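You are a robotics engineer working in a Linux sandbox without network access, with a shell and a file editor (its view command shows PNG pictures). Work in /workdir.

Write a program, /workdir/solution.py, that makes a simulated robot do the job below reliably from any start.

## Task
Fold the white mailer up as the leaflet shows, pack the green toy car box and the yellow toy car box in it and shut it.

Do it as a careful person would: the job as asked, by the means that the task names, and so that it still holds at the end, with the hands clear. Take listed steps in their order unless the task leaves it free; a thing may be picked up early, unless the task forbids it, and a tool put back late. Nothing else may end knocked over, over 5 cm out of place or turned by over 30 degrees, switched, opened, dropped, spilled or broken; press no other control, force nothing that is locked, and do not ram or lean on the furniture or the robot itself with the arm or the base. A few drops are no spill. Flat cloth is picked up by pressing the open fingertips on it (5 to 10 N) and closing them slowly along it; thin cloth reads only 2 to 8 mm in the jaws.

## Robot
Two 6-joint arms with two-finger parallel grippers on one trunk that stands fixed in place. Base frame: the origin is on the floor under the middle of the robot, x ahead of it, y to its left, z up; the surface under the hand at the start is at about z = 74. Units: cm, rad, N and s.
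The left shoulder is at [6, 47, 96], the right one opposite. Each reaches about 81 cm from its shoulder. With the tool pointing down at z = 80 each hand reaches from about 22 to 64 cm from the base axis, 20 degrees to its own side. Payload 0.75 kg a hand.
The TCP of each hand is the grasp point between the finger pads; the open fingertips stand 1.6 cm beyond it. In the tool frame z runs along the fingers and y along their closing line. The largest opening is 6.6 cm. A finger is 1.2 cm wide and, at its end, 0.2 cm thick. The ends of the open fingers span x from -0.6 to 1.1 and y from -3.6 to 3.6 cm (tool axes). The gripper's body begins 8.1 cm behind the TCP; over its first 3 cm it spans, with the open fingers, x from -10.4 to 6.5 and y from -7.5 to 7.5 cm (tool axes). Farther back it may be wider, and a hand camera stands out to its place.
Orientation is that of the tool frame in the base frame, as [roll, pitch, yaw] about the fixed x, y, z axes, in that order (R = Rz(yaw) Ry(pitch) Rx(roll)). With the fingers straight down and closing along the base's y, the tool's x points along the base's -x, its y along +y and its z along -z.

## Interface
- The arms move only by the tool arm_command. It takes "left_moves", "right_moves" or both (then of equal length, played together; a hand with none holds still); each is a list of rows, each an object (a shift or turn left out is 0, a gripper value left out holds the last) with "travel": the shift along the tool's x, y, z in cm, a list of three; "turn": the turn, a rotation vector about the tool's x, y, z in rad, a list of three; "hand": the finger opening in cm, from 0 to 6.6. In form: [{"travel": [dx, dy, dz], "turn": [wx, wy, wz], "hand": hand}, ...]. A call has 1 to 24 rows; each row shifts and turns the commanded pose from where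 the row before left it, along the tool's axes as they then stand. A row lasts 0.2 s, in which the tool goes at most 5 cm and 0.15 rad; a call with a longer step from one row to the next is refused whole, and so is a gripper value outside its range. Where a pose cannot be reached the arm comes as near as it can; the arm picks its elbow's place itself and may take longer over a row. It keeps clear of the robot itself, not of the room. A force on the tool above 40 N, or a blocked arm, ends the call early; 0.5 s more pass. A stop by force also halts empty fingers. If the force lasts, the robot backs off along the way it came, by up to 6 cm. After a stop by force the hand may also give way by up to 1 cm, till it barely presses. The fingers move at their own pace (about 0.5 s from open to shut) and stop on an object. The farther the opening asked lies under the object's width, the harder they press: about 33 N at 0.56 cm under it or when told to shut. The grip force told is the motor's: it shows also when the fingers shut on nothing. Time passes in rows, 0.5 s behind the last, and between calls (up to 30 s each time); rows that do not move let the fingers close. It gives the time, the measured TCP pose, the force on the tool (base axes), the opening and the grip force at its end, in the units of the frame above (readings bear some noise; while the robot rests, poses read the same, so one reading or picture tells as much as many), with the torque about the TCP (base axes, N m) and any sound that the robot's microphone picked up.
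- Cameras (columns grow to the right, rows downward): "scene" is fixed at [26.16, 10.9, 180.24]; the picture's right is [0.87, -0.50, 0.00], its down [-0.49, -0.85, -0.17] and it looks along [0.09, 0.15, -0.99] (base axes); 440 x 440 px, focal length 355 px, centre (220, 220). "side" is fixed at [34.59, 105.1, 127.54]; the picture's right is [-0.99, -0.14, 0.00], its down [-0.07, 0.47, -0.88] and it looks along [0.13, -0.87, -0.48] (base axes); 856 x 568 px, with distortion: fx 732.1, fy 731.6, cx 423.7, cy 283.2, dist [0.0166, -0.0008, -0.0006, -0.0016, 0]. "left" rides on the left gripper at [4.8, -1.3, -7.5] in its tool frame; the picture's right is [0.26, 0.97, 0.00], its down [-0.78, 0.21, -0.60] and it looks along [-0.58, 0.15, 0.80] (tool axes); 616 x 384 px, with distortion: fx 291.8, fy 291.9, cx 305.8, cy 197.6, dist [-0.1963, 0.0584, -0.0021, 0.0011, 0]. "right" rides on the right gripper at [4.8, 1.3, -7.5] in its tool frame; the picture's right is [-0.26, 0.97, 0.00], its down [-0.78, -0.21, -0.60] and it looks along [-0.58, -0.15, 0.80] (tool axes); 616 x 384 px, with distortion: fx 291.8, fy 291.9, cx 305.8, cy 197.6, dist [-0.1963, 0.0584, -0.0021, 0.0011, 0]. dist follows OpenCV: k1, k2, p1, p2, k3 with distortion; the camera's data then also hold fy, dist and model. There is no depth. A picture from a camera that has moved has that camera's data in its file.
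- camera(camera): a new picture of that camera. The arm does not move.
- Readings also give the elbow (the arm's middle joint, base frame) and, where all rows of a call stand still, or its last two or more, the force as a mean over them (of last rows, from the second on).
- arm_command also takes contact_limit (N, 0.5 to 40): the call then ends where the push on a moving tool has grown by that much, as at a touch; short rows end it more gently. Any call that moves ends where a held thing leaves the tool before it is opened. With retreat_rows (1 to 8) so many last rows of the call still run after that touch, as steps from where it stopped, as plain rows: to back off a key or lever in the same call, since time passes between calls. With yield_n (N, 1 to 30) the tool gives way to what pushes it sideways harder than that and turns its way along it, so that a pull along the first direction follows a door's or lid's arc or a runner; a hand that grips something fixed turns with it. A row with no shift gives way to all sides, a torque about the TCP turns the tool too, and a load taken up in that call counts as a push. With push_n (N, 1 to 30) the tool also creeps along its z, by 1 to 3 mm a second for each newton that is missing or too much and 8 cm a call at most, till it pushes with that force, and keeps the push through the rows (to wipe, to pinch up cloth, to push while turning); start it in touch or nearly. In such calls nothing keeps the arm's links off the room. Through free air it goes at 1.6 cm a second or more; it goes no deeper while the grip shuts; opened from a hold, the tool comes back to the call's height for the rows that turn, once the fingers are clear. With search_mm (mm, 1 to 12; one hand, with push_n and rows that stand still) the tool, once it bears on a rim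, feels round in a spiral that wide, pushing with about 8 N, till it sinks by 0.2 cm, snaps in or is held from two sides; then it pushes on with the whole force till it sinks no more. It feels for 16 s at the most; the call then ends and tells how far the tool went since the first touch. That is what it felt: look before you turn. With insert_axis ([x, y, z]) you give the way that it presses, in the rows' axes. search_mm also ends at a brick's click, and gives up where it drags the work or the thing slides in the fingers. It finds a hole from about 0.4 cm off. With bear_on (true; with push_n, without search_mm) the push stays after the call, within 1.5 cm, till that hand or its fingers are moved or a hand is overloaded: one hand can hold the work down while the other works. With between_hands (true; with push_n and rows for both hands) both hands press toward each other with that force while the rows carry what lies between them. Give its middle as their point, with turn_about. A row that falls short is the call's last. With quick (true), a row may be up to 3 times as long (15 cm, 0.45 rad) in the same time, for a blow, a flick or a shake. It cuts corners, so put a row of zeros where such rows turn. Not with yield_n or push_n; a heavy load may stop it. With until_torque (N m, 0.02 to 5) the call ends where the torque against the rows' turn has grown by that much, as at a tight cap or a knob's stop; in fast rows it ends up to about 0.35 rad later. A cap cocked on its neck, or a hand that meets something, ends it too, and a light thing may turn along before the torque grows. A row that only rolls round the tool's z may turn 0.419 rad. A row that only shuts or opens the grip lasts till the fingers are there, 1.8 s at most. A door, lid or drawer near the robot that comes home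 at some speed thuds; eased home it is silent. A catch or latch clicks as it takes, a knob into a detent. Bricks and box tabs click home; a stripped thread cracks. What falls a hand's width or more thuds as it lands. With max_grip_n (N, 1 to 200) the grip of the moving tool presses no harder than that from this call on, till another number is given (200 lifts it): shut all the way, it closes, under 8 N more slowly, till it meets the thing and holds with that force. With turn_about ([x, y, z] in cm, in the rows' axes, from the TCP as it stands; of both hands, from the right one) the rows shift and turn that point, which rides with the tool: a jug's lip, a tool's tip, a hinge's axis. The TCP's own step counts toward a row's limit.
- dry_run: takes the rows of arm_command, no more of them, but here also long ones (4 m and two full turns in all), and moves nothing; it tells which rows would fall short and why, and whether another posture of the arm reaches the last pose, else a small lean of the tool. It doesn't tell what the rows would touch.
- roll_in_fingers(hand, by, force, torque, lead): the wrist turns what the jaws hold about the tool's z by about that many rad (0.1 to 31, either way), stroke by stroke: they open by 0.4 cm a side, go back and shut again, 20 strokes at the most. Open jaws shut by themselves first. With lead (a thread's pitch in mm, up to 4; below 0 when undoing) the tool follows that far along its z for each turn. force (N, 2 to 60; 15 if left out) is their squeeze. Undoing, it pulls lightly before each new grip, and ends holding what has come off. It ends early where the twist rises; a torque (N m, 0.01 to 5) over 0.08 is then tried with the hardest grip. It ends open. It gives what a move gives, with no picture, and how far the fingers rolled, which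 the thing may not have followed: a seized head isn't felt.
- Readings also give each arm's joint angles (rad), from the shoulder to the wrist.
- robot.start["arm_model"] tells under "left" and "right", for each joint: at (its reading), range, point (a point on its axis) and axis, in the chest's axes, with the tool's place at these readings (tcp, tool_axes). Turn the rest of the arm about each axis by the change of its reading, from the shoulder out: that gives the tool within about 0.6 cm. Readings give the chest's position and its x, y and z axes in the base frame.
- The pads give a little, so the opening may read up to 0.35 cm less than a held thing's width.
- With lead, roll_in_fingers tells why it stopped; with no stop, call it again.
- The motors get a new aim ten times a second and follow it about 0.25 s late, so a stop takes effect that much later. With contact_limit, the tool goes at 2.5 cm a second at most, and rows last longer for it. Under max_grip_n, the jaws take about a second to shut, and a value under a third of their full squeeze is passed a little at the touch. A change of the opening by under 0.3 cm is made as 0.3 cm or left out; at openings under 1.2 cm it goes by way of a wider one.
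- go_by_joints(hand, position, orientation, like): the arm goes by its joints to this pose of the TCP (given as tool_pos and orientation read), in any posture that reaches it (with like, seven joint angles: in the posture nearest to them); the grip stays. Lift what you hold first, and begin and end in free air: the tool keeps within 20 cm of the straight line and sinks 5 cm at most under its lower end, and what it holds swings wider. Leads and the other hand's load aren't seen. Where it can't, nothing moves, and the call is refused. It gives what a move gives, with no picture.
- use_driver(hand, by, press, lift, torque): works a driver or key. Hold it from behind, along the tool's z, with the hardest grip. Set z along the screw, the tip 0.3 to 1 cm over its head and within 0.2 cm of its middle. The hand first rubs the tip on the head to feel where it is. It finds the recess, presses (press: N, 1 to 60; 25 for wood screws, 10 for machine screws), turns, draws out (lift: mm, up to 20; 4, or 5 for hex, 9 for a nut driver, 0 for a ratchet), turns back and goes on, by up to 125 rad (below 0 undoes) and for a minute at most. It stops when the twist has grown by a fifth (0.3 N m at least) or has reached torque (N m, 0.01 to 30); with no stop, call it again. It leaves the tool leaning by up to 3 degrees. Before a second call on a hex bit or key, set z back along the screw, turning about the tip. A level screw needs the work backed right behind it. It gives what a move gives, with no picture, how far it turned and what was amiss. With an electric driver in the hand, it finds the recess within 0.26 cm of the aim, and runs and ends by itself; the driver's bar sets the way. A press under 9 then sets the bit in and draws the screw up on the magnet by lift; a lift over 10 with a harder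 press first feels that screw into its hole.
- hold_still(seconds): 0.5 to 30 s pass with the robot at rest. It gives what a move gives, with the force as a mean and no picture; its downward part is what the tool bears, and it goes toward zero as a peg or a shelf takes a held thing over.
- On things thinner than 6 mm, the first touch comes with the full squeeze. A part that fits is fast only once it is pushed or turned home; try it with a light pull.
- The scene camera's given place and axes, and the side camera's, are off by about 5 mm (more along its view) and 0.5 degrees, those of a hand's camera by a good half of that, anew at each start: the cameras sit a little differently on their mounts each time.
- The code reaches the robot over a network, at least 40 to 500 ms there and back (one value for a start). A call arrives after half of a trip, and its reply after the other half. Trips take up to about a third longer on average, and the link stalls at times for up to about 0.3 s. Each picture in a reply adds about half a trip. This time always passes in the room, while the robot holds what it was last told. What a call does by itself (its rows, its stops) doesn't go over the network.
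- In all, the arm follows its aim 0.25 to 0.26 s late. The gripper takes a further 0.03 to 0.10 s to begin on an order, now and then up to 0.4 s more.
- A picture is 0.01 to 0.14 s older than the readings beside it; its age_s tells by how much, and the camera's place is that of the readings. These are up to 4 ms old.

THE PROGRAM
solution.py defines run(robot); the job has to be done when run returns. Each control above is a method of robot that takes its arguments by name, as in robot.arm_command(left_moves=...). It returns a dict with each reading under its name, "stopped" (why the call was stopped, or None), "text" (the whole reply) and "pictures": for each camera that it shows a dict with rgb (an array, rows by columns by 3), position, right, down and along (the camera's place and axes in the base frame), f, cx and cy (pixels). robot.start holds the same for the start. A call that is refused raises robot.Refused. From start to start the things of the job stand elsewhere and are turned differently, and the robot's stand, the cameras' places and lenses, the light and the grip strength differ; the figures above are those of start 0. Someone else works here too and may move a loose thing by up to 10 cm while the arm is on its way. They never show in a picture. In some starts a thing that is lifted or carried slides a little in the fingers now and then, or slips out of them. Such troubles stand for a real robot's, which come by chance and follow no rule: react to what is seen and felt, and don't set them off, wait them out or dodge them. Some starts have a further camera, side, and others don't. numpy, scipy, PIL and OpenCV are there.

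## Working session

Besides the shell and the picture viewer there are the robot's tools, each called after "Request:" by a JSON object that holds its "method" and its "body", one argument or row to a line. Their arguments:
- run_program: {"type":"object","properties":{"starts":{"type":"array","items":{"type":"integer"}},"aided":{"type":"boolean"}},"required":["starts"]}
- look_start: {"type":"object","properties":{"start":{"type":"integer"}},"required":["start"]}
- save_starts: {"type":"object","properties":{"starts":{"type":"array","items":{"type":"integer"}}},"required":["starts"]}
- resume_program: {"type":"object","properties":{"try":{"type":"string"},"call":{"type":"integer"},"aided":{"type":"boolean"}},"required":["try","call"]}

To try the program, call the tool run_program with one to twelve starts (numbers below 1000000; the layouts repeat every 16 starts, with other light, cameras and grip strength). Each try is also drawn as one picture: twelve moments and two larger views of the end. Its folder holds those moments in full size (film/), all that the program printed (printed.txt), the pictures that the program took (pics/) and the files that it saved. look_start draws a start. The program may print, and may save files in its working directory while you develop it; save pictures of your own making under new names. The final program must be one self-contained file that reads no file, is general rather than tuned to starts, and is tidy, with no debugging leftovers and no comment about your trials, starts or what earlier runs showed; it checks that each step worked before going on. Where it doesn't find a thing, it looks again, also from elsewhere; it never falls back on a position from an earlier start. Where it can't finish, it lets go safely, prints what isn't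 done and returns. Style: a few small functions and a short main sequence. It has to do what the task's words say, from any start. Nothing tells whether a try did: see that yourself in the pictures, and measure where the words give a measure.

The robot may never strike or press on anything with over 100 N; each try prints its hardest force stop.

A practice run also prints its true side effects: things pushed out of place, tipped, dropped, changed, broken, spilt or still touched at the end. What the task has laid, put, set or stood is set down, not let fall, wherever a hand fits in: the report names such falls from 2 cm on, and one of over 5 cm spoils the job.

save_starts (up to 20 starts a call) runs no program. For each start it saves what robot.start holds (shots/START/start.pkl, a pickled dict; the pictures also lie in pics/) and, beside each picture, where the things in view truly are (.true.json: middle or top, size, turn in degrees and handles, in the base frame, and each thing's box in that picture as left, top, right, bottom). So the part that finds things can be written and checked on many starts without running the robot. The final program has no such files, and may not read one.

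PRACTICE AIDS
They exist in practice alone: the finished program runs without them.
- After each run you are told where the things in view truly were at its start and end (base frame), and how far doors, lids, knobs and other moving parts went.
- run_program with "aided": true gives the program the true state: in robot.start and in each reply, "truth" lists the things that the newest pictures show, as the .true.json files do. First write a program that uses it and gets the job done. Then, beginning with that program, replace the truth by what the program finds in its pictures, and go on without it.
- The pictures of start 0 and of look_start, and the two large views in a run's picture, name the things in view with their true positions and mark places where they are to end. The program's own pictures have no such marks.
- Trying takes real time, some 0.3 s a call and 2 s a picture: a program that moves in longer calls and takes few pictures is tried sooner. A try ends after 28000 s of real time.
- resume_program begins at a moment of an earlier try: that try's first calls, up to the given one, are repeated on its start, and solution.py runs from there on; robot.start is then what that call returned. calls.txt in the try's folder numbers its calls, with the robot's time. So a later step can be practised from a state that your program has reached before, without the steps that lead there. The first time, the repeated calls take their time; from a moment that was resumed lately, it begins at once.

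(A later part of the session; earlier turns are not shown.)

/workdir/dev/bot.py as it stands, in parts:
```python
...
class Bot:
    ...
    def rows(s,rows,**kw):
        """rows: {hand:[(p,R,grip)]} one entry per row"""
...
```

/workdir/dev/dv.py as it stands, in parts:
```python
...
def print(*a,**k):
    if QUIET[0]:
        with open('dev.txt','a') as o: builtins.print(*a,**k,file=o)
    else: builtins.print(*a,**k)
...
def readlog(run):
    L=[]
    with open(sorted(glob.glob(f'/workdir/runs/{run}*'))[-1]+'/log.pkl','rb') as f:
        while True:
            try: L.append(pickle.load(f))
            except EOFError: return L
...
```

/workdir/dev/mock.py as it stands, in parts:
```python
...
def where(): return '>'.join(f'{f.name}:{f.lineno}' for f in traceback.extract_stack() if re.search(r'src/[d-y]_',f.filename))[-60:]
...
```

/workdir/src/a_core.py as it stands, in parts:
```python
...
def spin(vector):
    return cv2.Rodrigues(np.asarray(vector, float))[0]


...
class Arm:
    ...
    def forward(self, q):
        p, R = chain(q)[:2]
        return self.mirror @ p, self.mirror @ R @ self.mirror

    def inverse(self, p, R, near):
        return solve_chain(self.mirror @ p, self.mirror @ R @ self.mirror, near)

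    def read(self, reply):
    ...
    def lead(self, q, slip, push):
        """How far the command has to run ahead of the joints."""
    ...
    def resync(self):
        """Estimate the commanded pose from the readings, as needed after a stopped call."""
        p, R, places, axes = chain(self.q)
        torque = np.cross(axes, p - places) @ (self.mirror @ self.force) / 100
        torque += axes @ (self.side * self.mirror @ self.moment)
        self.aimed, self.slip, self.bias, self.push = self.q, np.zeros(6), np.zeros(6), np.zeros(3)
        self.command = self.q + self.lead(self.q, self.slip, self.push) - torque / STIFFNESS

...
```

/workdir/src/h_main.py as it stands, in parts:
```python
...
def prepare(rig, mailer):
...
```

```bash
cd /workdir; cat dev/dv.py dev/mock.py dev/tr.py dev/mont.py dev/reach.py; cat solution.py
```

```text
"""dev helpers on top of src/*.py"""
import sys,os,re,pickle,glob
for _f in sorted(glob.glob('/workdir/src/[a-y]_*.py')): exec(compile(open(_f).read(),_f,'exec'))
import builtins
def print(*a,**k):
    if QUIET[0]:
        with open('dev.txt','a') as o: builtins.print(*a,**k,file=o)
    else: builtins.print(*a,**k)
def say(*a):
    if not MOCK[0]: builtins.print(*a); print(*a)
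QUIET=[0]
np.set_printoptions(precision=2,suppress=True,linewidth=200)
DOWN=np.diag([-1.,1,-1])
class Counter:
    def __init__(s,robot): s.r=robot; s.n=0; s.K={}; s.T={}; s.start=robot.start; s.Refused=robot.Refused
    def __getattr__(s,k):
        f=getattr(s.r,k)
        def g(**kw):
            r=f(**kw); s.n+=1
            if 'truth' in r and r.get('pictures'):
                s.truth=r['truth']; s.K.update(tfolds(s.truth)); s.T.update({t['name'].replace('white mailer ',''):t for t in s.truth})
            with open('/dev/null' if MOCK[0] else 'log.pkl','ab') as o: pickle.dump(dict(n=s.n,kind=k,kw=kw,r=r),o)
            t=r.get('text','')
            extra=[l[:110] for l in t.split('\n') if l and not re.match(r'(t:|left_|right_|chest|stops so|left joints|right joints)',l)] if k!='camera' else []
            if extra: print(s.n,'>>',extra)
            if STRICT[0] and r.get('stopped'): raise SystemExit('stopped')
            return r
        return g
class Dev(Rig):
    def __init__(s,robot,resume=None):
        c=Counter(robot); s.mem={}; QUIET[0]=1
        if resume:
            st=pickle.load(open(glob.glob(f'/workdir/runs/{resume[0]}*')[0]+f'/state/{resume[1]}.pkl','rb'))
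            c.n=st['n']; c.start=st['start']; Rig.__init__(s,c); s.mem=st['mem']; c.K=s.mem.get('K',{})
            for a in s.arms: a.__dict__.update(st[a.name])
        else: Rig.__init__(s,c)
        s.start={k:v for k,v in c.start.items()}
        os.makedirs('state',exist_ok=True)
    def mailer(s):
        s.m=Mailer(s)
        if 'mailer' in s.mem: s.m.place,s.m.folds,s.scene_pose=s.mem['mailer']
        return s.m
    def mark(s,name):
        s.take(s.robot.hold_still(seconds=0.5))
        if hasattr(s,'m'): s.mem['mailer']=s.m.place,s.m.folds,s.scene_pose; s.mem['K']=s.robot.K
        pickle.dump(dict(n=s.robot.n,start=s.start,mem=s.mem,left=s.left.__dict__,right=s.right.__dict__),open(f'state/{name}.pkl','wb'))
        print('MARK',name,'call',s.robot.n)
    def truth(s,*cams,tag='',quiet=False):
        T={}
        for c in cams or ('scene',):
            s.robot.camera(camera=c); T.update({t['name'].replace('white mailer ',''):t for t in s.robot.truth})
        m=T.get('white mailer',{})
        if 'centre' in m:
            yaw=m['yaw']
            for k in('front wall','back wall','left outer wall','right outer wall'):
                if k in T: a=np.degrees(np.arctan2(T[k]['axis'][1],T[k]['axis'][0])); yaw=(m['yaw']*2+(a-m['yaw']+45)%90-45)/2; break
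            s.mem['F']=Frame(*m['centre'][:2],yaw)
        if not quiet: print(s.robot.n,tag,'T',m.get('centre'),m.get('yaw'),m.get('tilt') or '',' '.join(''.join(w[0] for w in k.split())+':%.0f'%t['now'] for k,t in sorted(T.items()) if 'now' in t and abs(t['now'])>0.5))
        return T
    def show(s,arm,tag='',F=None):
        p=arm.now.tip
        F=F or s.m.frame; print(s.robot.n,tag,arm.name[0],'tip',F.local(p),'F',(arm.force@F.axes).round(0),'w',arm.width)
def readlog(run):
    L=[]
    with open(sorted(glob.glob(f'/workdir/runs/{run}*'))[-1]+'/log.pkl','rb') as f:
        while True:
            try: L.append(pickle.load(f))
            except EOFError: return L
MOCK=[0]; STRICT=[0]
import json
sys.path.insert(0,'/workdir/dev')
import lib as _lib
def tfolds(T):
    if isinstance(T,list): T={t['name'].replace('white mailer ',''):t for t in T}
    return {k.replace('lid wing','wing').replace('tuck flap','tuck'):t['now'] for k,t in T.items() if 'now' in t}
def overlay(pic,F,folds,col=(0,0,255),im=None,s=2):
    if im is None: im=cv2.resize(np.array(pic['rgb'])[...,::-1].copy(),None,fx=s,fy=s,interpolation=cv2.INTER_CUBIC)
    for n,(R,t) in place_panels(folds).items():
        P=np.array([[u,v,.14] for u,v in PANELS[n].outline])@R.T+t
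        q=(_lib.project(pic,F(P))+.5)*s-.5
        cv2.polylines(im,[np.clip(q*16,-1e6,1e6).astype('i4')],True,col,1,cv2.LINE_AA,4)
    return im

ABBR={''.join(w[0] for w in n.split())+('g' if 'wing' in n else ''):n for n in PANELS}
def fo(skip='',**k): return dict({ABBR[a]:v for a,v in k.items()},skip=[ABBR[a] for a in skip.split()])

AB={v:k for k,v in ABBR.items()}; AB['lid']='l'
CHEAT=[0]
_measure=Mailer.measure
def measure(s,views,scans):
    before=s.place.copy(),dict(s.folds); r=_measure(s,views,scans); c=s.rig.robot
    if getattr(c,'T',None):
        if 'side' in c.start['pictures']: c.camera(camera='side')
        t=c.T['white mailer']; tp=np.array([*t['centre'][:2],t['yaw']])
        with open('views.pkl','ab') as o: pickle.dump((c.n,views,scans,before,tp,dict(c.K)),o)
        s.note=f"{tp} {(s.place-tp).round(1)} "+' '.join(f"{AB[k]}{a:.0f}"+(f"{s.folds.get(k,0)-a:+.0f}" if abs(s.folds.get(k,0)-a)>4.5 else '') for k,a in c.K.items() if abs(a-s.__dict__.setdefault('told',{}).get(k,0))>3 or (k in scans and abs(s.folds.get(k,0)-a)>4.5))
        s.told.update(c.K); print(c.n,s.note)
        if CHEAT[0]:
            if np.abs((s.place-tp)/[.4,.4,1.5]).max()>1: s.place=tp
            s.folds={k:a for k,a in c.K.items() if abs(a)>2}
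    return r
Mailer.measure=measure
def drive(robot,resume=None,until=None):
    b=Dev(robot,resume); m=b.mailer(); S=stages(b,m); names=list(S)
    for k in names[names.index(resume[1])+1 if resume else 0:]:
        m.note=''; S[k](); b.mark(k); say(k,b.robot.n,m.note)
        if k==until: break
"""Offline check of a solution.py: reach, joint limits, table, platform and hand-hand clearance."""
import sys,os,pickle,itertools; sys.path.insert(0,'/workdir/dev')
from dv import *
from builtins import print
import dv
def box(x,y,z): return np.array(list(itertools.product(x,y,z)),float)
def parts(h,w):
    g=w/2; P=[]
    for s in(1,-1):
        P.append(np.vstack([box((-.55,.6),(s*g,s*(g+.2)),(1.6,)),box((-2.9,2.9),(s*(g+.4),s*(g+2.7)),(-4.7,)),box((-2,2),(s*(g+.6),s*(g+2.7)),(-7.7,))]))
    P.append(np.vstack([box((-1.8,1.8),(-7.5,7.5),(-7.7,-10.4)),box((-3.2,3.2),(-1.5,1.5),(-10.4,))]))
    s=-1 if h=='left' else 1
    P.append(np.vstack([box((4.2,6.5),(s*.2,s*2.5),(-7.2,-9.6)),box((2,),(0,),(-9,))]))
    P.append(np.vstack([box((-10.4,-6),(-2.3,2.3),(-9.5,-14)),box((-2,),(-1,1),(-13,))]))
    P.append(box((-2.6,2.6),(-2.8,2.8),(-10.4,-22.5)))
    return P
def dist(A,B):
    v=A.mean(0)-B.mean(0)
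    if v@v>900: return 9.
    for i in range(60):
        s=A[np.argmin(A@v)]-B[np.argmax(B@v)]; d=v-s
        if d@d<1e-9 or v@v<1e-4 or v@d<1e-3*(v@v): break
        v=v-d*min(1,v@d/(d@d))
    return np.linalg.norm(v)
def plat(P):
    return min(dist(P,box((-5,16.9),(y-10,y+10),(70,83))) for y in [P[:,1].mean()])
NAMES=['f','f','rail','cam','d405','body','arm']
def cards(F,folds):
    C={}
    for n,(R,t) in place_panels(folds).items():
        if folds.get(n,0) is None or n=='base' or n in folds.get('skip',()): continue
        P=np.array([[u,v,w] for u,v in PANELS[n].outline for w in(0,CARD)])@R.T+t
        if P[:,2].max()>0.5: C[''.join(w[0] for w in n.split())+('g' if 'wing' in n else '')]=F(P)
    return C
import traceback
def where(): return '>'.join(f'{f.name}:{f.lineno}' for f in traceback.extract_stack() if re.search(r'src/[d-y]_',f.filename))[-60:]
class Refused(Exception): pass
class Mock:
    Refused=Refused
    def __init__(s,start,state=None):
        s.start=start; s.arm={h:Arm(h,start) for h in('left','right')}; s.n=0
        if state:
            for h,a in s.arm.items(): a.__dict__.update(state[h])
            s.n=state['n']
        s.c={h:a.command.copy() for h,a in s.arm.items()}; s.q={h:a.q.copy() for h,a in s.arm.items()}; s.w={h:a.width for h,a in s.arm.items()}; s.rig=None; s.rows=0
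    def world(s,h):
        a=s.arm[h]; q=s.q[h]+(getattr(s.rig,h).offset if s.rig else 0)
        p,R=a.forward(q); P=[x@R.T+p for x in parts(h,s.w[h])]
        pl=chain(q)[2]@a.mirror; e,w=pl[2],pl[3]; d=(e-w)/30; cube=box((-2.2,2.2),(-2.2,2.2),(-2.2,2.2))
        P.append(np.vstack([cube+w+d*2,cube*1.2+w+d*10,cube*.8+e]))
        return P
    def reply(s,stopped=None):
        r=dict(stopped=stopped,text='',pictures={})
        for h,a in s.arm.items():
            p,R=a.forward(s.q[h])
            r.update({h+'_gripper_force':0,h+'_tool_pos':list(p),h+'_orientation':list(Rotation.from_matrix(R).as_euler('xyz')),h+'_width':s.w[h],h+'_contact_force':[0,0,0],h+'_moment':[0,0,0],h+'_joint angles':np.insert(s.q[h],2,0)})
        return r
    def arm_command(s,left_moves=None,right_moves=None,**kw):
        M={h:m for h,m in(('left',left_moves),('right',right_moves)) if m}; worst={}; hits={}; s.n+=1
        def note(k,v):
            if k not in worst or v<worst[k]: worst[k]=v
        for i in range(len(next(iter(M.values())))):
            s.rows+=1
            for h,m in M.items():
                a=s.arm[h]; p,R=a.forward(s.c[h]); row=dict(travel=[0,0,0],turn=[0,0,0])|m[i]
                note(h[0]+' step',min(5-np.linalg.norm(row['travel']),(.15-np.linalg.norm(row['turn']))*10))
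                q=a.inverse(p+R@row['travel'],R@spin(row['turn']),s.c[h]); s.w[h]=row.get('hand',s.w[h])
                m_=np.minimum(q-JOINT_LOW,JOINT_HIGH-q); note(h[0]+' joint%d'%m_.argmin(),m_.min()*10-0.3); note(h[0]+' sing',abs(q[4])*10-1.5); note(h[0]+' jump',0.5-np.abs(q-s.c[h]).max())
                s.c[h]=q; sag=a.lead(q,0*q,np.zeros(3)); f=a.lead(q,1+0*q,np.zeros(3))-sag
                s.q[h]=row.get('_q',s.q[h])
            W={h:s.world(h) for h in s.c}
            for h in M:
                note(h[0]+' table',min(x[:,2].min() for x in W[h][2:])-74.3-0.7)
                note(h[0]+' plat',min(plat(x) for x in W[h])-1.5)
            fo=s.rig.mem.get('folds') if s.rig else None
            if fo is not None:
                C=cards(s.rig.mem['F'],fo)
                for h in M:
                    for pn,x in zip(NAMES,W[h]):
                        for cn,c in C.items():
                            if (x.min(0)>c.max(0)+1).any() or (c.min(0)>x.max(0)+1).any(): continue
                            d=dist(x,c)
                            if d<0.4: hits.setdefault(f"{h[0]}{pn}-{cn}",[]).append((i,d))
            note('hands',min(dist(a,b) for a in W['left'] for b in W['right'])-2.0)
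        bad={k:round(float(v),1) for k,v in worst.items() if v<0}
        if bad: print(s.tag,s.n,where(),'** MOCK',bad)
        if hits: print(s.tag,s.n,where(),'** MOCK card',' '.join(f"{k}[{v[0][0]}-{v[-1][0]}]{min(d for _,d in v):.1f}" for k,v in hits.items()),'of',i+1)
        return s.reply()
    def hold_still(s,**kw): s.n+=1; return s.reply()
    def camera(s,camera): s.n+=1; return dict(stopped=None,truth=[],pictures={camera:s.start['pictures'].get(camera)})
def simulate(start,seed=0,state=None):
    M=Mock(state['start'],state) if state else Mock(pickle.load(open(f'/workdir/shots/{start}/start.pkl','rb'))); M.tag=f'[{start}]'
    rs=np.random.RandomState(seed*100+start)
    T={t['name']:t for t in json.load(open(glob.glob(f'/workdir/shots/{start}/pics/*scene.true.json')[0]))['things']}
    for f in glob.glob(f'/workdir/shots/{start}/pics/*.true.json'): T.update({t['name']:t for t in json.load(open(f))['things'] if 'centre' in t})
    W={k:np.array([*T[n]['centre'][:2],T[n]['yaw']],float) for k,n in dict(m='white mailer',green='green toy car box',yellow='yellow toy car box').items()}
    if state: W['m']=state['mem']['mailer'][0]
    if seed:
        for k in('green','yellow'): W[k]+=rs.uniform(-1,1,3)*[6,6,8]; W[k][0]=np.clip(W[k][0],24,58)
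    M.W=W
    def init(s,*a,**k): O['init'](s,*a,**k); M.rig=s
    dv.Dev.__init__=init
    def locate(s,*a): dv.stand_clear(s.rig); s.place=W['m']
    dv.Mailer.locate=locate; dv.sight_blank=lambda *a:True; dv.Rig.look=lambda s,arm=None:namedtuple('V','R eye')(0,0)
    def adjust(rig,S):
        for a in rig.arms: a.offset=np.radians(np.clip(rs.randn(6)*[1.5,1,1.5,2.5,2.5,2.5],-5,5))*bool(seed)
    dv.adjust=adjust
    def measure(s,views,scans):
        W['m']=s.place=s.place+rs.uniform(-1,1,3)*[.4,.4,1.5]*bool(seed)+[(.4 if len(scans)>1 and 'lid' not in scans else 0)*bool(seed),0,0]
    dv.Mailer.measure=measure
    def drag(rig,place,*a): O['drag_blank'](rig,place,*a); W['m']=WORK+rs.uniform(-1,1,3)*[.6,1.4,2.4]*bool(seed)
    dv.drag_blank=drag
    dv.find_car=lambda v,c,floor=0:(M.__dict__.update(colour=c),W[c] if floor<1 else np.r_[min(M.rig.arms,key=lambda a:abs(a.now.tip[1]-5)).now.tip[:2],0])[1]; dv.holds_car=lambda a:True
    def set_down(rig,arm,frame,*a): O['set_down'](rig,arm,frame,*a); W[M.colour]=np.array(frame[:3])
    dv.set_down=set_down
    if 'patch' in O: O['patch'](M,W,rs)
    ns={}; exec(open('/workdir/solution.py').read(),ns)
    try: ns['run'](M)
    except Failure as e: print(M.tag,M.n,'FAIL',e,'>'.join(f'{f.name}:{f.lineno}' for f in traceback.extract_tb(e.__traceback__) if re.search(r'src/[d-y]_',f.filename))[-60:])
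    return M
O=dict(init=dv.Dev.__init__,drag_blank=dv.drag_blank,set_down=dv.set_down)
if __name__=='__main__':
    os.makedirs('/tmp/mock',exist_ok=True); os.chdir('/tmp/mock')
    r0=dv.Arm.row; dv.Arm.row=lambda a,q,*k:dict(r0(a,q,*k),_q=q); dv.MOCK[0]=1; dv.print=lambda *a,**k:None
    dv.Dev.show=lambda *a,**k:None; dv.Dev.truth=lambda s,*c,**k:{}; dv.Dev.mark=lambda *a:None
    m=re.search(r"drive\(robot,\('(\w+)','(\w+)'\)",open('/workdir/solution.py').read())
    state=pickle.load(open(glob.glob(f'/workdir/runs/{m[1]}*')[0]+f'/state/{m[2]}.pkl','rb')) if m else None
    for k in eval(sys.argv[1]) if len(sys.argv)>1 else [14]: M=simulate(k,int(sys.argv[2]) if len(sys.argv)>2 else 0,state)
    print('mock done',M.n,'calls',M.rows,'rows')
"""trace of tips: tr.py run state_run mark x y yaw [from to]"""
import sys; sys.path.insert(0,'/workdir/dev')
from dv import *
a=sys.argv; st=pickle.load(open(max(glob.glob(sorted(glob.glob(f"/workdir/runs/{a[1]}*"))[-1]+"/state/*.pkl"),key=os.path.getmtime),"rb"))
L=readlog(a[1]); F=Frame(*map(float,a[2:5])); lo,hi=(int(a[5]),int(a[6])) if len(a)>5 else (0,9999)
A={h:Arm(h,st['start']) for h in('left','right')}
for h in A: A[h].offset=st[h]['offset']
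for l in L:
    if l['kind']!='arm_command' or not lo<=l['n']<=hi: continue
    o=''
    for h,m in A.items():
        m.read(l['r'])
        if h+'_moves' in l['kw']:
            p=m.now; y=p.R[:,1]*m.width/2
            o+=f" {h[0]}{len(l['kw'][h+'_moves'])} {F.local(p.tip+y)} {F.local(p.tip-y) if m.width>1 else ''} F {(m.force@F.axes).round(0)}"
    print(l['n'],o)
import sys,glob,cv2,numpy as np
# usage: mont.py run cam[,cam] cols [x0 y0 x1 y1 scale] [from:to]
run=sorted(glob.glob(f'/workdir/runs/{sys.argv[1]}*'))[-1] if sys.argv[1]!='last' else sorted(glob.glob('/workdir/runs/*'))[-1]
cams=sys.argv[2].split(','); cols=int(sys.argv[3]); a=sys.argv[4:]
sl=slice(None)
if a and ':' in a[-1]: sl=slice(*[int(x) if x else None for x in a.pop().split(':')])
fs=[f for f in sorted(glob.glob(run+'/pics/*.png'),key=lambda f:int(f.split('/')[-1].split('_')[0])) if f[:-4].split('_')[-1] in cams and '/000_' not in f][sl]
ims=[]
for f in fs:
    im=cv2.imread(f)
    if f[:-4].split('_')[-1] in('left','right'): im=im[::-1,::-1]
    if len(a)>=4: im=im[int(a[1]):int(a[3]),int(a[0]):int(a[2])]
    s=float(a[-1]) if len(a) in(1,5) else 1
    im=cv2.resize(im,None,fx=s,fy=s,interpolation=cv2.INTER_CUBIC if s>1 else cv2.INTER_AREA)
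    cv2.putText(im,f.split('/')[-1][:-4],(3,14),0,0.5,(0,255,255),1); ims.append(im)
H=max(i.shape[0] for i in ims);W=max(i.shape[1] for i in ims)
out=np.zeros((H*((len(ims)+cols-1)//cols),W*min(cols,len(ims)),3),np.uint8)
for k,i in enumerate(ims): out[k//cols*H:k//cols*H+i.shape[0],k%cols*W:k%cols*W+i.shape[1]]=i
cv2.imwrite('/workdir/view/a.png',out); print(run,len(ims),out.shape)
"""Monte-Carlo of joint margins per call site: reach.py seeds"""
import sys; sys.path.insert(0,'/workdir/dev')
import mock
from mock import *
os.chdir('/tmp/mock'); dv.MOCK[0]=1; dv.print=lambda *a,**k:None
dv.Dev.show=lambda *a,**k:None; dv.Dev.truth=lambda s,*c,**k:{}; dv.Dev.mark=lambda *a:None
r0=dv.Arm.row; dv.Arm.row=lambda a,q,*k:dict(r0(a,q,*k),_q=q)
R={}
def cmd(s,left_moves=None,right_moves=None,**kw):
    s.n+=1; w=None
    for h,m in(('left',left_moves),('right',right_moves)):
        for row in m or []:
            q=row.get('_q',s.q[h]); d=np.abs(q-s.q[h]).max(); s.q[h]=q; s.w[h]=row.get('hand',s.w[h]); mg=np.minimum(q-JOINT_LOW,JOINT_HIGH-q); mg[2]=min(mg[2],q[2]-.4)
            for k,v in(('q%d'%mg.argmin(),mg.min()-.12),('jump',.35-d)):
                if v<0:
                    w=w or '>'.join(f'{f.name}:{f.lineno}' for f in traceback.extract_stack() if re.search(r'src/[d-g]_',f.filename))
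                    R.setdefault((w,h[0],k),{}).setdefault(s.key,[]).append(v)
    return s.reply()
Mock.arm_command=cmd
for seed in eval(sys.argv[1]):
    Mock.key=seed; simulate(seed%16,seed)
for k,v in R.items(): print(*k,len(v),round(min(min(x) for x in v.values()),2))
import sys; sys.path.insert(0,'/workdir/dev')
from dv import *
def run(robot):
    CHEAT[0]=1; drive(robot)
```

View /workdir/start0/pics/000_scene.png

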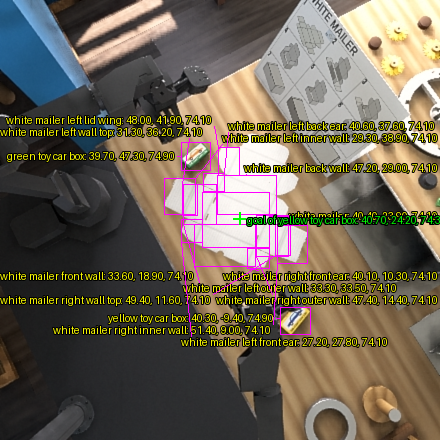

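```bash
cd /workdir; ls runs | tail -5; cat runs/043_start0/dev.txt | sed -n 1,200p | cut -c1-220 | tail -40; python3 dev/tr.py 043_start0 37.2 5 -90 117 151
```

```text
041_start14
042_start0
042_start14
043_start0
043_start14
289  l tip [-6.83 -5.09  2.77] F [-2. -4.  3.] w 0.0
298  l tip [-6.47  5.34  2.26] F [ 3. 10. -4.] w 0.0
310 [ 38.8   5.2 -91. ] [-0.3  0.3  0.6] bw-0+80 fw0+54
MARK walls call 311
walls 311 [ 38.8   5.2 -91. ] [-0.3  0.3  0.6] bw-0+80 fw0+54
floor [ 1.19 -0.17  0.16]
edge [ 0.12 -0.09  0.23]
333 125 l tip [-7.17 -2.08  3.85] F [-4. -3.  3.] w 4.49
335 left l tip [-7.22 -2.04  3.73] F [-4. -2.  3.] w 4.22
336 low l tip [-7.19 -0.61  1.09] F [-4. -3.  3.] w 4.01
337 1.3 l tip [-8.72 -0.74  1.08] F [ 5.  2. -5.] w 1.46
339 hard l tip [-8.85 -0.82  1.15] F [ 4.  1. -3.] w 0.84
340 shut l tip [-8.81 -0.82  1.12] F [ 5.  3. -4.] w 0.91
341 drag l tip [-9.15 -0.93  0.65] F [-8. -7. 25.] w 0.94
347 open l tip [-8.89 -1.81  7.32] F [-4. -4.  2.] w 0.84
348 press l tip [-8.94 -3.61  4.96] F [ 3. -4.  8.] w 0.89
350 press l tip [-10.18  -2.71   4.62] F [2. 2. 3.] w 0.84
352 end l tip [-18.2   -2.69   9.67] F [ 4.  3. -2.] w 0.84
clicks 0
360 [ 31.3  20.4 -94. ] [ 10.1 -17.    8.3] lbe87+7 bw79-7 low52+39 lwt32+58 liw72+18 fw3+92
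MARK lside call 361
lside 361 [ 31.3  20.4 -94. ] [ 10.1 -17.    8.3] lbe87+7 bw79-7 low52+39 lwt32+58 liw72+18 fw3+92
365 >> ['stopped in row 3 (left hand): the force on the tool passed its limit at 51 N (the readings are from after the ']
366 >> ['stopped in row 2 (left hand): the force on the tool passed its limit at 40 N (the readings are from after the ']
367 >> ['stopped in row 1 (left hand): the force on the tool passed its limit at 44 N (the readings are from after the ']
368 >> ['stopped in row 2 (left hand): the force on the tool passed its limit at 40 N (the readings are from after the ']
369 >> ['stopped in row 8 (left hand): the force on the tool passed its limit at 44 N (the readings are from after the ']
floor [0.97 0.64 0.64]
378 >> ['stopped in row 6 (left hand): the force on the tool passed its limit at 49 N (the readings are from after the ']
edge [0.82 0.5  0.94]
379 >> ['stopped in row 5 (left hand): the force on the tool passed its limit at 49 N (the readings are from after the ']
380 >> ['stopped in row 5 (left hand): the force on the tool passed its limit at 46 N (the readings are from after the ']
382 >> ['stopped in row 5 (left hand): the force on the tool passed its limit at 47 N (the readings are from after the ']
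383 >> ['stopped in row 7 (left hand): the force on the tool passed its limit at 49 N (the readings are from after the ']
384 >> ["right hand out of reach, approached as far as the arm can: row 8 (row 8: the arm can't take that pose from thi"]
385 >> ['stopped in row 5 (left hand): the force on the tool passed its limit at 49 N (the readings are from after the ']
386 >> ['stopped in row 13 (right hand): the force on the tool passed its limit at 40 N (the readings are from after th']
386 125 r tip [18.8  -0.93  1.4 ] F [-4.  1. -0.] w 4.49
387 >> ['stopped in row 2 (left hand): the force on the tool passed its limit at 42 N (the readings are from after the ']
388 left r tip [18.78 -0.97  1.47] F [ 2. -1.  3.] w 4.78
117  l17 [-25.51  -1.21  13.97] [-18.93  -1.21  13.97] F [-1.  2.  3.]
118  l24 [-22.37  -3.62  12.17]  F [0. 0. 2.]
119  l7 [-22.03  -1.22  13.82]  F [2. 0. 2.]
120  l24 [-2.75  5.01  6.47]  F [-4. -4.  3.]
121  l3 [-0.05  4.66  5.13]  F [-3. -4.  3.]
122  l2 [-0.03  4.55  1.11]  F [-3. -3.  3.]
123  l5 [-0.11  4.44  0.44]  F [-4. -3. 24.]
124  r15 [18.93 -1.12 13.61] [25.53 -1.23 13.58] F [-0. -0.  2.]
125  r19 [22.14 -4.39 13.31] [22.1   2.13 14.3 ] F [ 4. -5. -1.]
126  r22 [  3.9  -11.15   7.41] [ 3.85 -4.63  8.42] F [ 8. -3. -0.]
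127  r2 [  4.04 -11.87   2.78] [ 3.85 -5.35  3.81] F [-2.  1.  3.]
128  r1 [  3.64 -11.6    3.13] [ 3.45 -5.09  4.19] F [ 5. -3.  0.]
129  r1 [  4.19 -11.74   2.83] [ 3.99 -5.21  3.82] F [-9.  4. -3.]
130  r1 [  3.87 -11.47   3.14] [ 3.71 -4.96  4.2 ] F [ 2. -1. -2.]
131  r3 [  3.92 -11.49   0.87] [ 3.75 -4.97  1.92] F [ 1. -0.  2.]
132  r2 [  4.13 -11.59   0.03] [ 3.99 -5.07  1.05] F [ 1. -1.  8.]
133  l5 [-0.08  4.47  0.42]  F [-3.  3. 21.] r5 [  4.06 -10.95   0.05] [ 3.79 -4.44  1.09] F [ 13. -16.   6.]
134  l4 [-0.07  4.47  0.43]  F [-5. -1. 25.] r4 [ 4.97 -6.3   4.89] [4.9  0.21 5.96] F [ 8. -3.  1.]
135  l5 [-0.07  4.49  0.43]  F [-7. -5. 27.] r5 [  4.08 -10.85   4.64] [ 3.9  -4.34  5.7 ] F [-8.  4. -3.]
136  r5 [  4.08 -11.63   0.76] [ 3.89 -5.12  1.81] F [2. 0. 2.]
137  l18 [-0.05  4.51  0.42]  F [-6. -4. 28.] r18 [ 4.27 -0.28  1.28] [4.18 5.76 3.94] F [ 7. -4.  2.]
138  r2 [ 3.72 -0.69  1.54] [3.61 5.36 4.17] F [ 8. -3.  2.]
139  r1 [ 3.52 -0.64  1.8 ] [3.45 5.41 4.45] F [ 8. -4.  2.]
140  l11 [-0.04  4.51  0.42]  F [-4. -2. 24.] r11 [ 3.82 -6.36  9.4 ] [ 3.71 -0.18 11.74] F [ 0.  1. -3.]
141  l4 [-0.01  4.55  0.48]  F [-4. -4.  7.]
142  l6 [-12.11   4.06   2.16]  F [ 2.  5. -6.]
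143  l3 [-12.13   4.15   8.75]  F [-0. -1. -4.]
144  l23 [-21.99  -1.3   13.79]  F [ 3.  5. -2.] r23 [22.11 -4.25 12.88] [21.97  1.91 15.22] F [-5.  2. -1.]
145  l17 [-21.84   2.28  13.89] [-21.83  -4.3   13.88] F [ 1.  2. -2.] r17 [22.03 -4.49 14.07] [22.01  2.11 14.08] F [ 1. -4.  1.]
146  l3 [-22.89   3.84  12.  ] [-22.91  -2.74  12.  ] F [-1. -4.  1.] r3 [22.96 -2.91 12.03] [22.94  3.69 12.04] F [ 2. -5.  0.]
```

```bash
cd /workdir; grep -n "MARK\|floor\|edge" runs/043_start14/dev.txt | cut -c1-200; python3 dev/tr.py 043_start14 37.2 5 -90 103 134
```

```text
13:MARK prepare call 102
15:floor [ 0.31 -1.01  0.01]
16:edge [ 0.21 -0.24  0.08]
18:MARK front call 134
20:floor [ 0.94 -0.21  0.17]
21:edge [-0.   -0.04  0.19]
24:MARK back call 192
29:MARK rears call 227
34:MARK lears call 266
41:MARK walls call 303
43:floor [ 0.85 -0.13  0.2 ]
44:edge [-0.1   0.06  0.22]
59:MARK lside call 351
61:floor [ 0.95 -0.27  0.13]
62:edge [ 0.22 -0.16  0.14]
103  l17 [-25.43  -1.34  13.66] [-18.83  -1.24  13.6 ] F [1. 1. 3.]
104  l24 [-22.63  -4.03  11.71]  F [1. 2. 2.]
105  l8 [-22.15  -1.38  13.57]  F [2. 1. 2.]
106  l24 [-2.84  4.28  5.81]  F [-4. -5.  1.]
107  l3 [-0.14  3.9   4.57]  F [-4. -5.  2.]
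108  l2 [0.01 3.83 1.17]  F [-3. -3.  4.]
109  l5 [0.   3.85 0.56]  F [-7. -5. 27.]
110  r15 [18.79 -1.27 13.97] [25.37 -1.31 13.98] F [-0. -0.  3.]
111  r19 [21.79 -4.38 13.59] [21.92  2.12 14.64] F [ 4. -5. -1.]
112  r22 [  3.15 -12.46   7.57] [ 3.25 -5.96  8.63] F [ 8. -3.  2.]
113  r2 [  3.53 -12.61   2.97] [ 3.63 -6.1   3.98] F [-1.  1.  2.]
114  r3 [  3.58 -12.61   0.78] [ 3.67 -6.11  1.78] F [-1.  1.  2.]
115  r2 [  3.68 -12.69   0.03] [ 3.78 -6.18  1.02] F [ 0.  1. 13.]
116  l5 [0.02 3.87 0.57]  F [-4.  1. 25.] r5 [  3.65 -11.92   0.07] [ 3.63 -5.4   1.12] F [ 12. -13.   7.]
117  l4 [0.03 3.87 0.56]  F [-6. -4. 25.] r4 [ 4.75 -7.13  4.22] [ 4.99 -0.64  5.26] F [ 7. -4.  0.]
118  l5 [0.02 3.86 0.57]  F [-6. -5. 27.] r5 [  3.59 -12.12   4.43] [ 3.64 -5.62  5.45] F [-9.  4. -2.]
119  r5 [  3.78 -12.88   0.3 ] [ 3.86 -6.38  1.29] F [ 1. -0.  1.]
120  l18 [-0.15  4.06  0.55]  F [-6. -2. 26.] r18 [ 3.45 -1.79  2.97] [3.51 4.21 5.67] F [ 15. -10.  21.]
121  r3 [ 3.45 -1.17  1.83] [3.48 4.79 4.55] F [ 15. -10.  23.]
122  r1 [ 3.47 -1.21  1.96] [3.61 4.72 4.69] F [-5.  2. 12.]
123  l12 [-0.14  4.05  0.55]  F [-6. -4. 27.] r12 [ 3.42 -7.35  9.11] [ 3.51 -1.19 11.4 ] F [-0. -0. -2.]
124  l4 [0.06 4.15 0.58]  F [-4. -3. 10.]
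125  l6 [-12.02   3.93   2.48]  F [ 3.  5. -4.]
126  l3 [-11.98   4.1    8.86]  F [-0. -2. -3.]
127  l23 [-21.84  -1.43  13.81]  F [ 3.  5. -2.] r23 [22.07 -4.59 12.66] [22.15  1.58 14.95] F [-6.  3. -2.]
128  l17 [-21.84   1.98  13.9 ] [-21.84  -4.57  13.91] F [-1. -0. -4.] r17 [21.97 -4.52 14.15] [21.97  2.06 14.2 ] F [-1.  0. -2.]
129  l3 [-22.82   3.52  11.87] [-22.84  -3.03  11.88] F [-2. -4.  1.] r3 [23.1  -2.97 11.95] [23.13  3.61 11.96] F [ 3. -5.  1.]
```

```bash
cd /workdir; ls -la --time-style=full-iso runs/043_start14 | cut -c30-; python3 - <<'E'
import sys; sys.path.insert(0,'dev')
from dv import *
L=readlog('043_start14')
for l in L:
    if l['kind']=='camera' and 224<l['n']<228:
        print(l['n'],l['kw'],[t['name'].replace('white mailer ','') for t in l['r']['truth']])
        T=l['r']['truth']
for t in T[:16:3]: print(t)
print([ (l['n'],l['r']['right_width']) for l in L if 148<l['n']<185 and 'right_width' in l['r']])
print(L[-1]['r'].get('t'), L[350]['r'].get('t'))
E
```

```text
 4096 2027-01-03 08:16:55.596619275 +0000 .
 4096 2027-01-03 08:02:51.084588409 +0000 ..
 8350 1970-01-01 00:00:00.000000000 +0000 calls.txt
 3728 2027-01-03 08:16:18.944617936 +0000 dev.txt
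 4096 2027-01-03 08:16:55.468619271 +0000 film
48964 1970-01-01 00:00:00.000000000 +0000 film.png
44828 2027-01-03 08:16:24.404323718 +0000 log.pkl
 4096 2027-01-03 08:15:47.349619917 +0000 pics
 2281 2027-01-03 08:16:24.416618136 +0000 printed.txt
  108 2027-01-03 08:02:51.092530116 +0000 solution.py
 4096 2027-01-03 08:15:48.082958833 +0000 state
19929 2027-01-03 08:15:47.384616782 +0000 views.pkl
225 {'camera': 'right'} ['white mailer', 'green toy car box', 'inside', 'yellow toy car box', 'left inner wall', 'right inner wall', 'left wall top', 'right wall top', 'right lid wing', 'left outer wall', 'right outer wall', 'left front ear', 'left lid wing', 'left back ear', 'right back ear', 'right front ear']
226 {'camera': 'side'} ['white mailer', 'green toy car box', 'inside', 'yellow toy car box', 'left inner wall', 'right inner wall', 'left wall top', 'right wall top', 'right lid wing', 'left outer wall', 'right outer wall', 'left front ear', 'left lid wing', 'left back ear', 'right back ear', 'right front ear']
{'name': 'white mailer', 'centre': [38.5, 5.2, 74.1], 'size': [17.6, 10.8, 0.3], 'yaw': -91.0, 'tilt': 0, 'foot_top_z': [74.0, 74.3]}
{'name': 'yellow toy car box', 'centre': [51.4, -24.5, 74.9], 'size': [8.5, 4.0, 1.8], 'yaw': -10.0, 'tilt': 0, 'foot_top_z': [74.0, 75.8]}
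{'name': 'white mailer left wall top', 'centre': [38.7, 20.5, 74.2], 'moves': 'turns', 'axis': [1.0, -0.02, 0.0], 'pivot': [38.7, 20.1, 74.2], 'now': 1.2, 'shut_open': [90.0, 0.0]}
{'name': 'white mailer left outer wall', 'centre': [38.6, 17.1, 74.2], 'moves': 'turns', 'axis': [1.0, -0.02, 0.0], 'pivot': [38.6, 14.0, 74.1], 'now': 0.0, 'shut_open': [90.0, 0.0]}
{'name': 'white mailer left lid wing', 'centre': [49.3, 14.9, 84.2], 'handles': [[49.8, 17.1, 85.2]], 'moves': 'turns', 'axis': [0.47, -0.01, 0.88], 'pivot': [49.2, 12.7, 84.0], 'now': 0.1, 'shut_open': [90.0, 0.0]}
{'name': 'white mailer right front ear', 'centre': [34.8, -3.1, 77.4], 'handles': [[36.6, -2.9, 77.3]], 'moves': 'turns', 'axis': [-0.17, 0.0, 0.99], 'pivot': [32.4, -3.2, 77.2], 'now': 95.0, 'shut_open': [90.0, 0.0]}
[(149, 6.6), (150, 6.58), (151, 3.98), (152, 1.3), (153, 0.18), (154, 0.18), (155, 0.18), (156, 0.18), (157, 0.18), (158, 0.18), (159, 0.18), (160, 0.18), (161, 0.18), (162, 0.18), (163, 0.18), (164, 0.18), (165, 0.18), (166, 0.18), (167, 0.18), (168, 0.18), (169, 0.18), (170, 0.18), (171, 0.18), (172, 0.18), (173, 0.18), (174, 0.23), (175, 0.31), (176, 0.26), (177, 0.21), (178, 0.18), (179, 2.47), (180, 2.47), (181, 2.47), (182, 2.47), (183, 2.47), (184, 2.47)]
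830.1 798.0
```

```bash
cd /workdir; sed -n 14,80p runs/043_start14/dev.txt | cut -c1-200
```

```text
prepare 102 
floor [ 0.31 -1.01  0.01]
edge [ 0.21 -0.24  0.08]
133 [ 37.7   5.5 -91. ] [-0.2 -0.2  0.2] lfe-38 fw0+87 rfe-38
MARK front call 134
front 134 [ 37.7   5.5 -91. ] [-0.2 -0.2  0.2] lfe-38 fw0+87 rfe-38
floor [ 0.94 -0.21  0.17]
edge [-0.   -0.04  0.19]
177  r tip [9.75 2.62 3.45] F [ 6.  5. 20.] w 0.21
191 [ 38.3   5.3 -91. ] [-0.2 -0.2 -0.2] lbe-8+8 bw-0+81 rbe-4 fw0+86
MARK back call 192
back 192 [ 38.3   5.3 -91. ] [-0.2 -0.2 -0.2] lbe-8+8 bw-0+81 rbe-4 fw0+86
204  r tip [ 5.57 -4.02  1.26] F [ 3. -4.  3.] w 0.0
214  r tip [5.57 3.95 1.5 ] F [-5.  4. -5.] w 0.0
226 [ 38.5   5.2 -91. ] [-0.3 -0.2 -0.1] bw-0+62 rbe93 fw0+81 rfe95
MARK rears call 227
rears 227 [ 38.5   5.2 -91. ] [-0.3 -0.2 -0.1] bw-0+62 rbe93 fw0+81 rfe95
241  l tip [-5.66 -3.9   1.28] F [-3. -4.  3.] w 0.0
253  l tip [-5.54  3.87  1.18] F [ 2.  4. -5.] w 0.0
265 [ 37.5   3.  -85. ] [-0.3 -0.1  0.2] lbe91 lfe93 bw-0+68 fw0+76 rfe75+6
MARK lears call 266
lears 266 [ 37.5   3.  -85. ] [-0.3 -0.1  0.2] lbe91 lfe93 bw-0+68 fw0+76 rfe75+6
280 >> ["left hand out of reach, approached as far as the arm can: row 2 (row 2: the arm would meet the robot's body; s"]
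280  l tip [-15.    -9.59   4.69] F [-4.  0.  3.] w 0.0
281 >> ["left hand out of reach, approached as far as the arm can: row 1 (row 1: the arm would meet the robot's body; s"]
290  l tip [-6.2   5.67  2.66] F [ 4. 10. -4.] w 0.0
302 [ 36.5   0.7 -81. ] [-0.2 -0.  -0.2] bw-0+80 fw0+75
MARK walls call 303
walls 303 [ 36.5   0.7 -81. ] [-0.2 -0.  -0.2] bw-0+80 fw0+75
floor [ 0.85 -0.13  0.2 ]
edge [-0.1   0.06  0.22]
324 >> ["left hand out of reach, approached as far as the arm can: row 5 (row 5: the arm can't take that pose from this"]
324 125 l tip [-7.25 -2.18  5.36] F [-5. -1.  5.] w 4.5
326 left l tip [-7.3  -2.14  5.3 ] F [-5. -1.  4.] w 4.47
327 low l tip [-6.96 -0.77  0.8 ] F [-6. -3.  4.] w 3.93
328 1.3 l tip [-8.45 -0.55  0.8 ] F [ 7.  3. -4.] w 3.67
330 hard l tip [-8.54 -0.54  0.85] F [ 5.  3. -4.] w 3.67
331 shut l tip [-8.55 -0.54  0.86] F [ 5.  2. -3.] w 3.69
332 drag l tip [-8.57 -0.6   0.85] F [-14.  -6.  28.] w 3.72
337 open l tip [-8.4  -1.94  7.4 ] F [ 5.  2. -2.] w 3.67
338 press l tip [-9.65 -2.88  4.23] F [-0.  1.  2.] w 3.67
340 press l tip [-9.69 -2.89  4.32] F [2. 1. 2.] w 3.64
342 end l tip [-17.5   -2.63   9.98] F [ 7.  1. -2.] w 3.64
clicks 0
350 [ 38.1  20.2 -78. ] [ -3.5 -18.7  -0.3] liw77+13 lwt8+82 low51+35 lfe88+5 bw72 fw77-18
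MARK lside call 351
lside 351 [ 38.1  20.2 -78. ] [ -3.5 -18.7  -0.3] liw77+13 lwt8+82 low51+35 lfe88+5 bw72 fw77-18
floor [ 0.95 -0.27  0.13]
edge [ 0.22 -0.16  0.14]
365 >> ['stopped in row 2 (left hand): the force on the tool passed its limit at 43 N (the readings are from after the ']
```

```bash
cd /workdir; cat > dev/fric.py <<'E'
"""friction per joint from a run's log: command minus reading against the last direction"""
import sys; sys.path.insert(0,'/workdir/dev')
from dv import *
for run in sys.argv[1:]:
    L=readlog(run); st=pickle.load(open(glob.glob(f'/workdir/runs/{run}/state/prepare.pkl')[0],'rb'))
    for h in('left','right'):
        a=Arm(h,st['start']); c=a.command.copy(); slip=np.zeros(6); rows=[]; seg=0
        for l in L:
            if l['kind']!='arm_command' or h+'_moves' not in l['kw']: continue
            c0=c
            for r in l['kw'][h+'_moves']:
                p,R=a.forward(c); n=a.inverse(p+R@r.get('travel',[0,0,0]),R@spin(r.get('turn',[0,0,0])),c)
                d=n-c; slip=np.where(np.abs(d)>0.012,np.sign(d),np.where(np.sign(d)==slip,slip,0)); c=n
            a.read(l['r'])
            if l['r']['stopped'] or 'out of reach' in l['r']['text']: a.resync(); c=a.command.copy(); seg+=1; slip*=0; continue
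            if a.now.tip[2]>77 and l['n']<135:
                s=a.lead(a.q,0*slip,np.zeros(3)); rows.append((seg,c-a.q-s,a.lead(a.q,slip,np.zeros(3))-s))
        S=np.array([r[0] for r in rows]); E=np.array([r[1] for r in rows]); Fm=np.array([r[2] for r in rows]); o=[];sd=[];fr=[]
        for j in range(6):
            k=Fm[:,j]!=0; A=np.c_[Fm[k,j],S[k,None]==np.arange(seg+1)]; x=np.linalg.lstsq(A,E[k,j],rcond=None)[0]; o.append(x[0]); sd.append(np.degrees((E[k,j]-A@x).std())); fr.append(np.degrees(np.abs(Fm[k,j]).mean()))
        print(run,h,len(rows),'scale',np.round(o,2),'model',np.round(fr,2),'sd',np.round(sd,2))
E
python3 dev/fric.py 043_start0 043_start14
```

```text
043_start0 left 51 scale [1.1  1.   0.96 2.78 1.6  1.55] model [0.22 0.57 0.55 0.13 0.15 0.25] sd [0.13 0.21 0.2  0.29 0.22 0.36]
043_start0 right 55 scale [1.42 1.05 0.82 0.77 0.59 1.42] model [0.22 0.71 0.58 0.13 0.15 0.25] sd [0.15 0.23 0.3  0.36 0.29 0.49]
043_start14 left 50 scale [1.4  1.04 0.71 2.29 0.9  1.54] model [0.22 0.58 0.55 0.13 0.15 0.25] sd [0.11 0.12 0.25 0.36 0.26 0.4 ]
043_start14 right 56 scale [1.2  0.95 0.69 0.94 0.97 1.67] model [0.22 0.71 0.58 0.13 0.15 0.25] sd [0.12 0.43 0.39 0.32 0.28 0.39]
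```

```bash
cd /workdir; for r in 033 034 035 036 037; do echo == $r; cat runs/${r}_*/printed.txt runs/${r}_*/dev.txt 2>/dev/null | grep -i -B1 -A3 "click" | cut -c1-190 | head -24; done
```

```text
== 033
    [89.7, 79.1, 101.3, 89.5, 89.4] 12.1
238 >> ['heard: click, click']
239 tilt l tip [-8.54 -2.19  0.56] F [-5. -1. 11.] w 1.2
    [90.4, 80.2, 100.2, 90.0, 90.0] 8.6
241 open l tip [-8.85 -2.16  0.61] F [-5. -2. 11.] w 1.95
== 034
    [89.8, 72.1, 106.9, 85.3, 82.3, 0.1] 0.1
226 >> ['heard: click, click']
226 press l tip [-8.25 -1.08  6.68] F [ 0.  3. 24.] w 0.0
    [90.4, 79.5, 99.7, 85.5, 82.6, 0.1] 22.8
228 end l tip [-17.31  -3.18  10.  ] F [ 4.  4. -1.] w 0.0
--
    [89.6, 79.4, 99.8, 87.8, 89.7] 0.0
271 >> ['heard: click, click']
272 press r tip [ 7.61 -3.82  5.32] F [-4.  1. 16.] w 0.0
    [89.6, 92.5, 87.9, 89.3, 89.7] 24.2
274 end r tip [17.42 -6.82  8.63] F [-6.  4. -2.] w 0.0
== 035
    [89.9, 70.4, 109.7, 88.1, 86.3] 3.8
269 >> ['heard: click, click']
271 open r tip [ 9.72 -1.98  4.88] F [ -1.   3. -11.] w 2.68
    [89.6, 80.9, 99.2, 89.2, 89.0] 3.2
277 press r tip [ 8.6  -0.89  5.06] F [ 6. -1.  4.] w 0.94
== 036
== 037
    [89.6, 78.3, 100.9, 87.4] 0.1
285 >> ['heard: click, click']
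285 press r tip [ 8.34 -2.9   6.65] F [-4.  4. 23.] w 0.26
    [89.6, 80.8, 98.4, 89.2] 0.1
288 press r tip [ 8.26 -2.94  6.65] F [-2.  3. 20.] w 0.26
```

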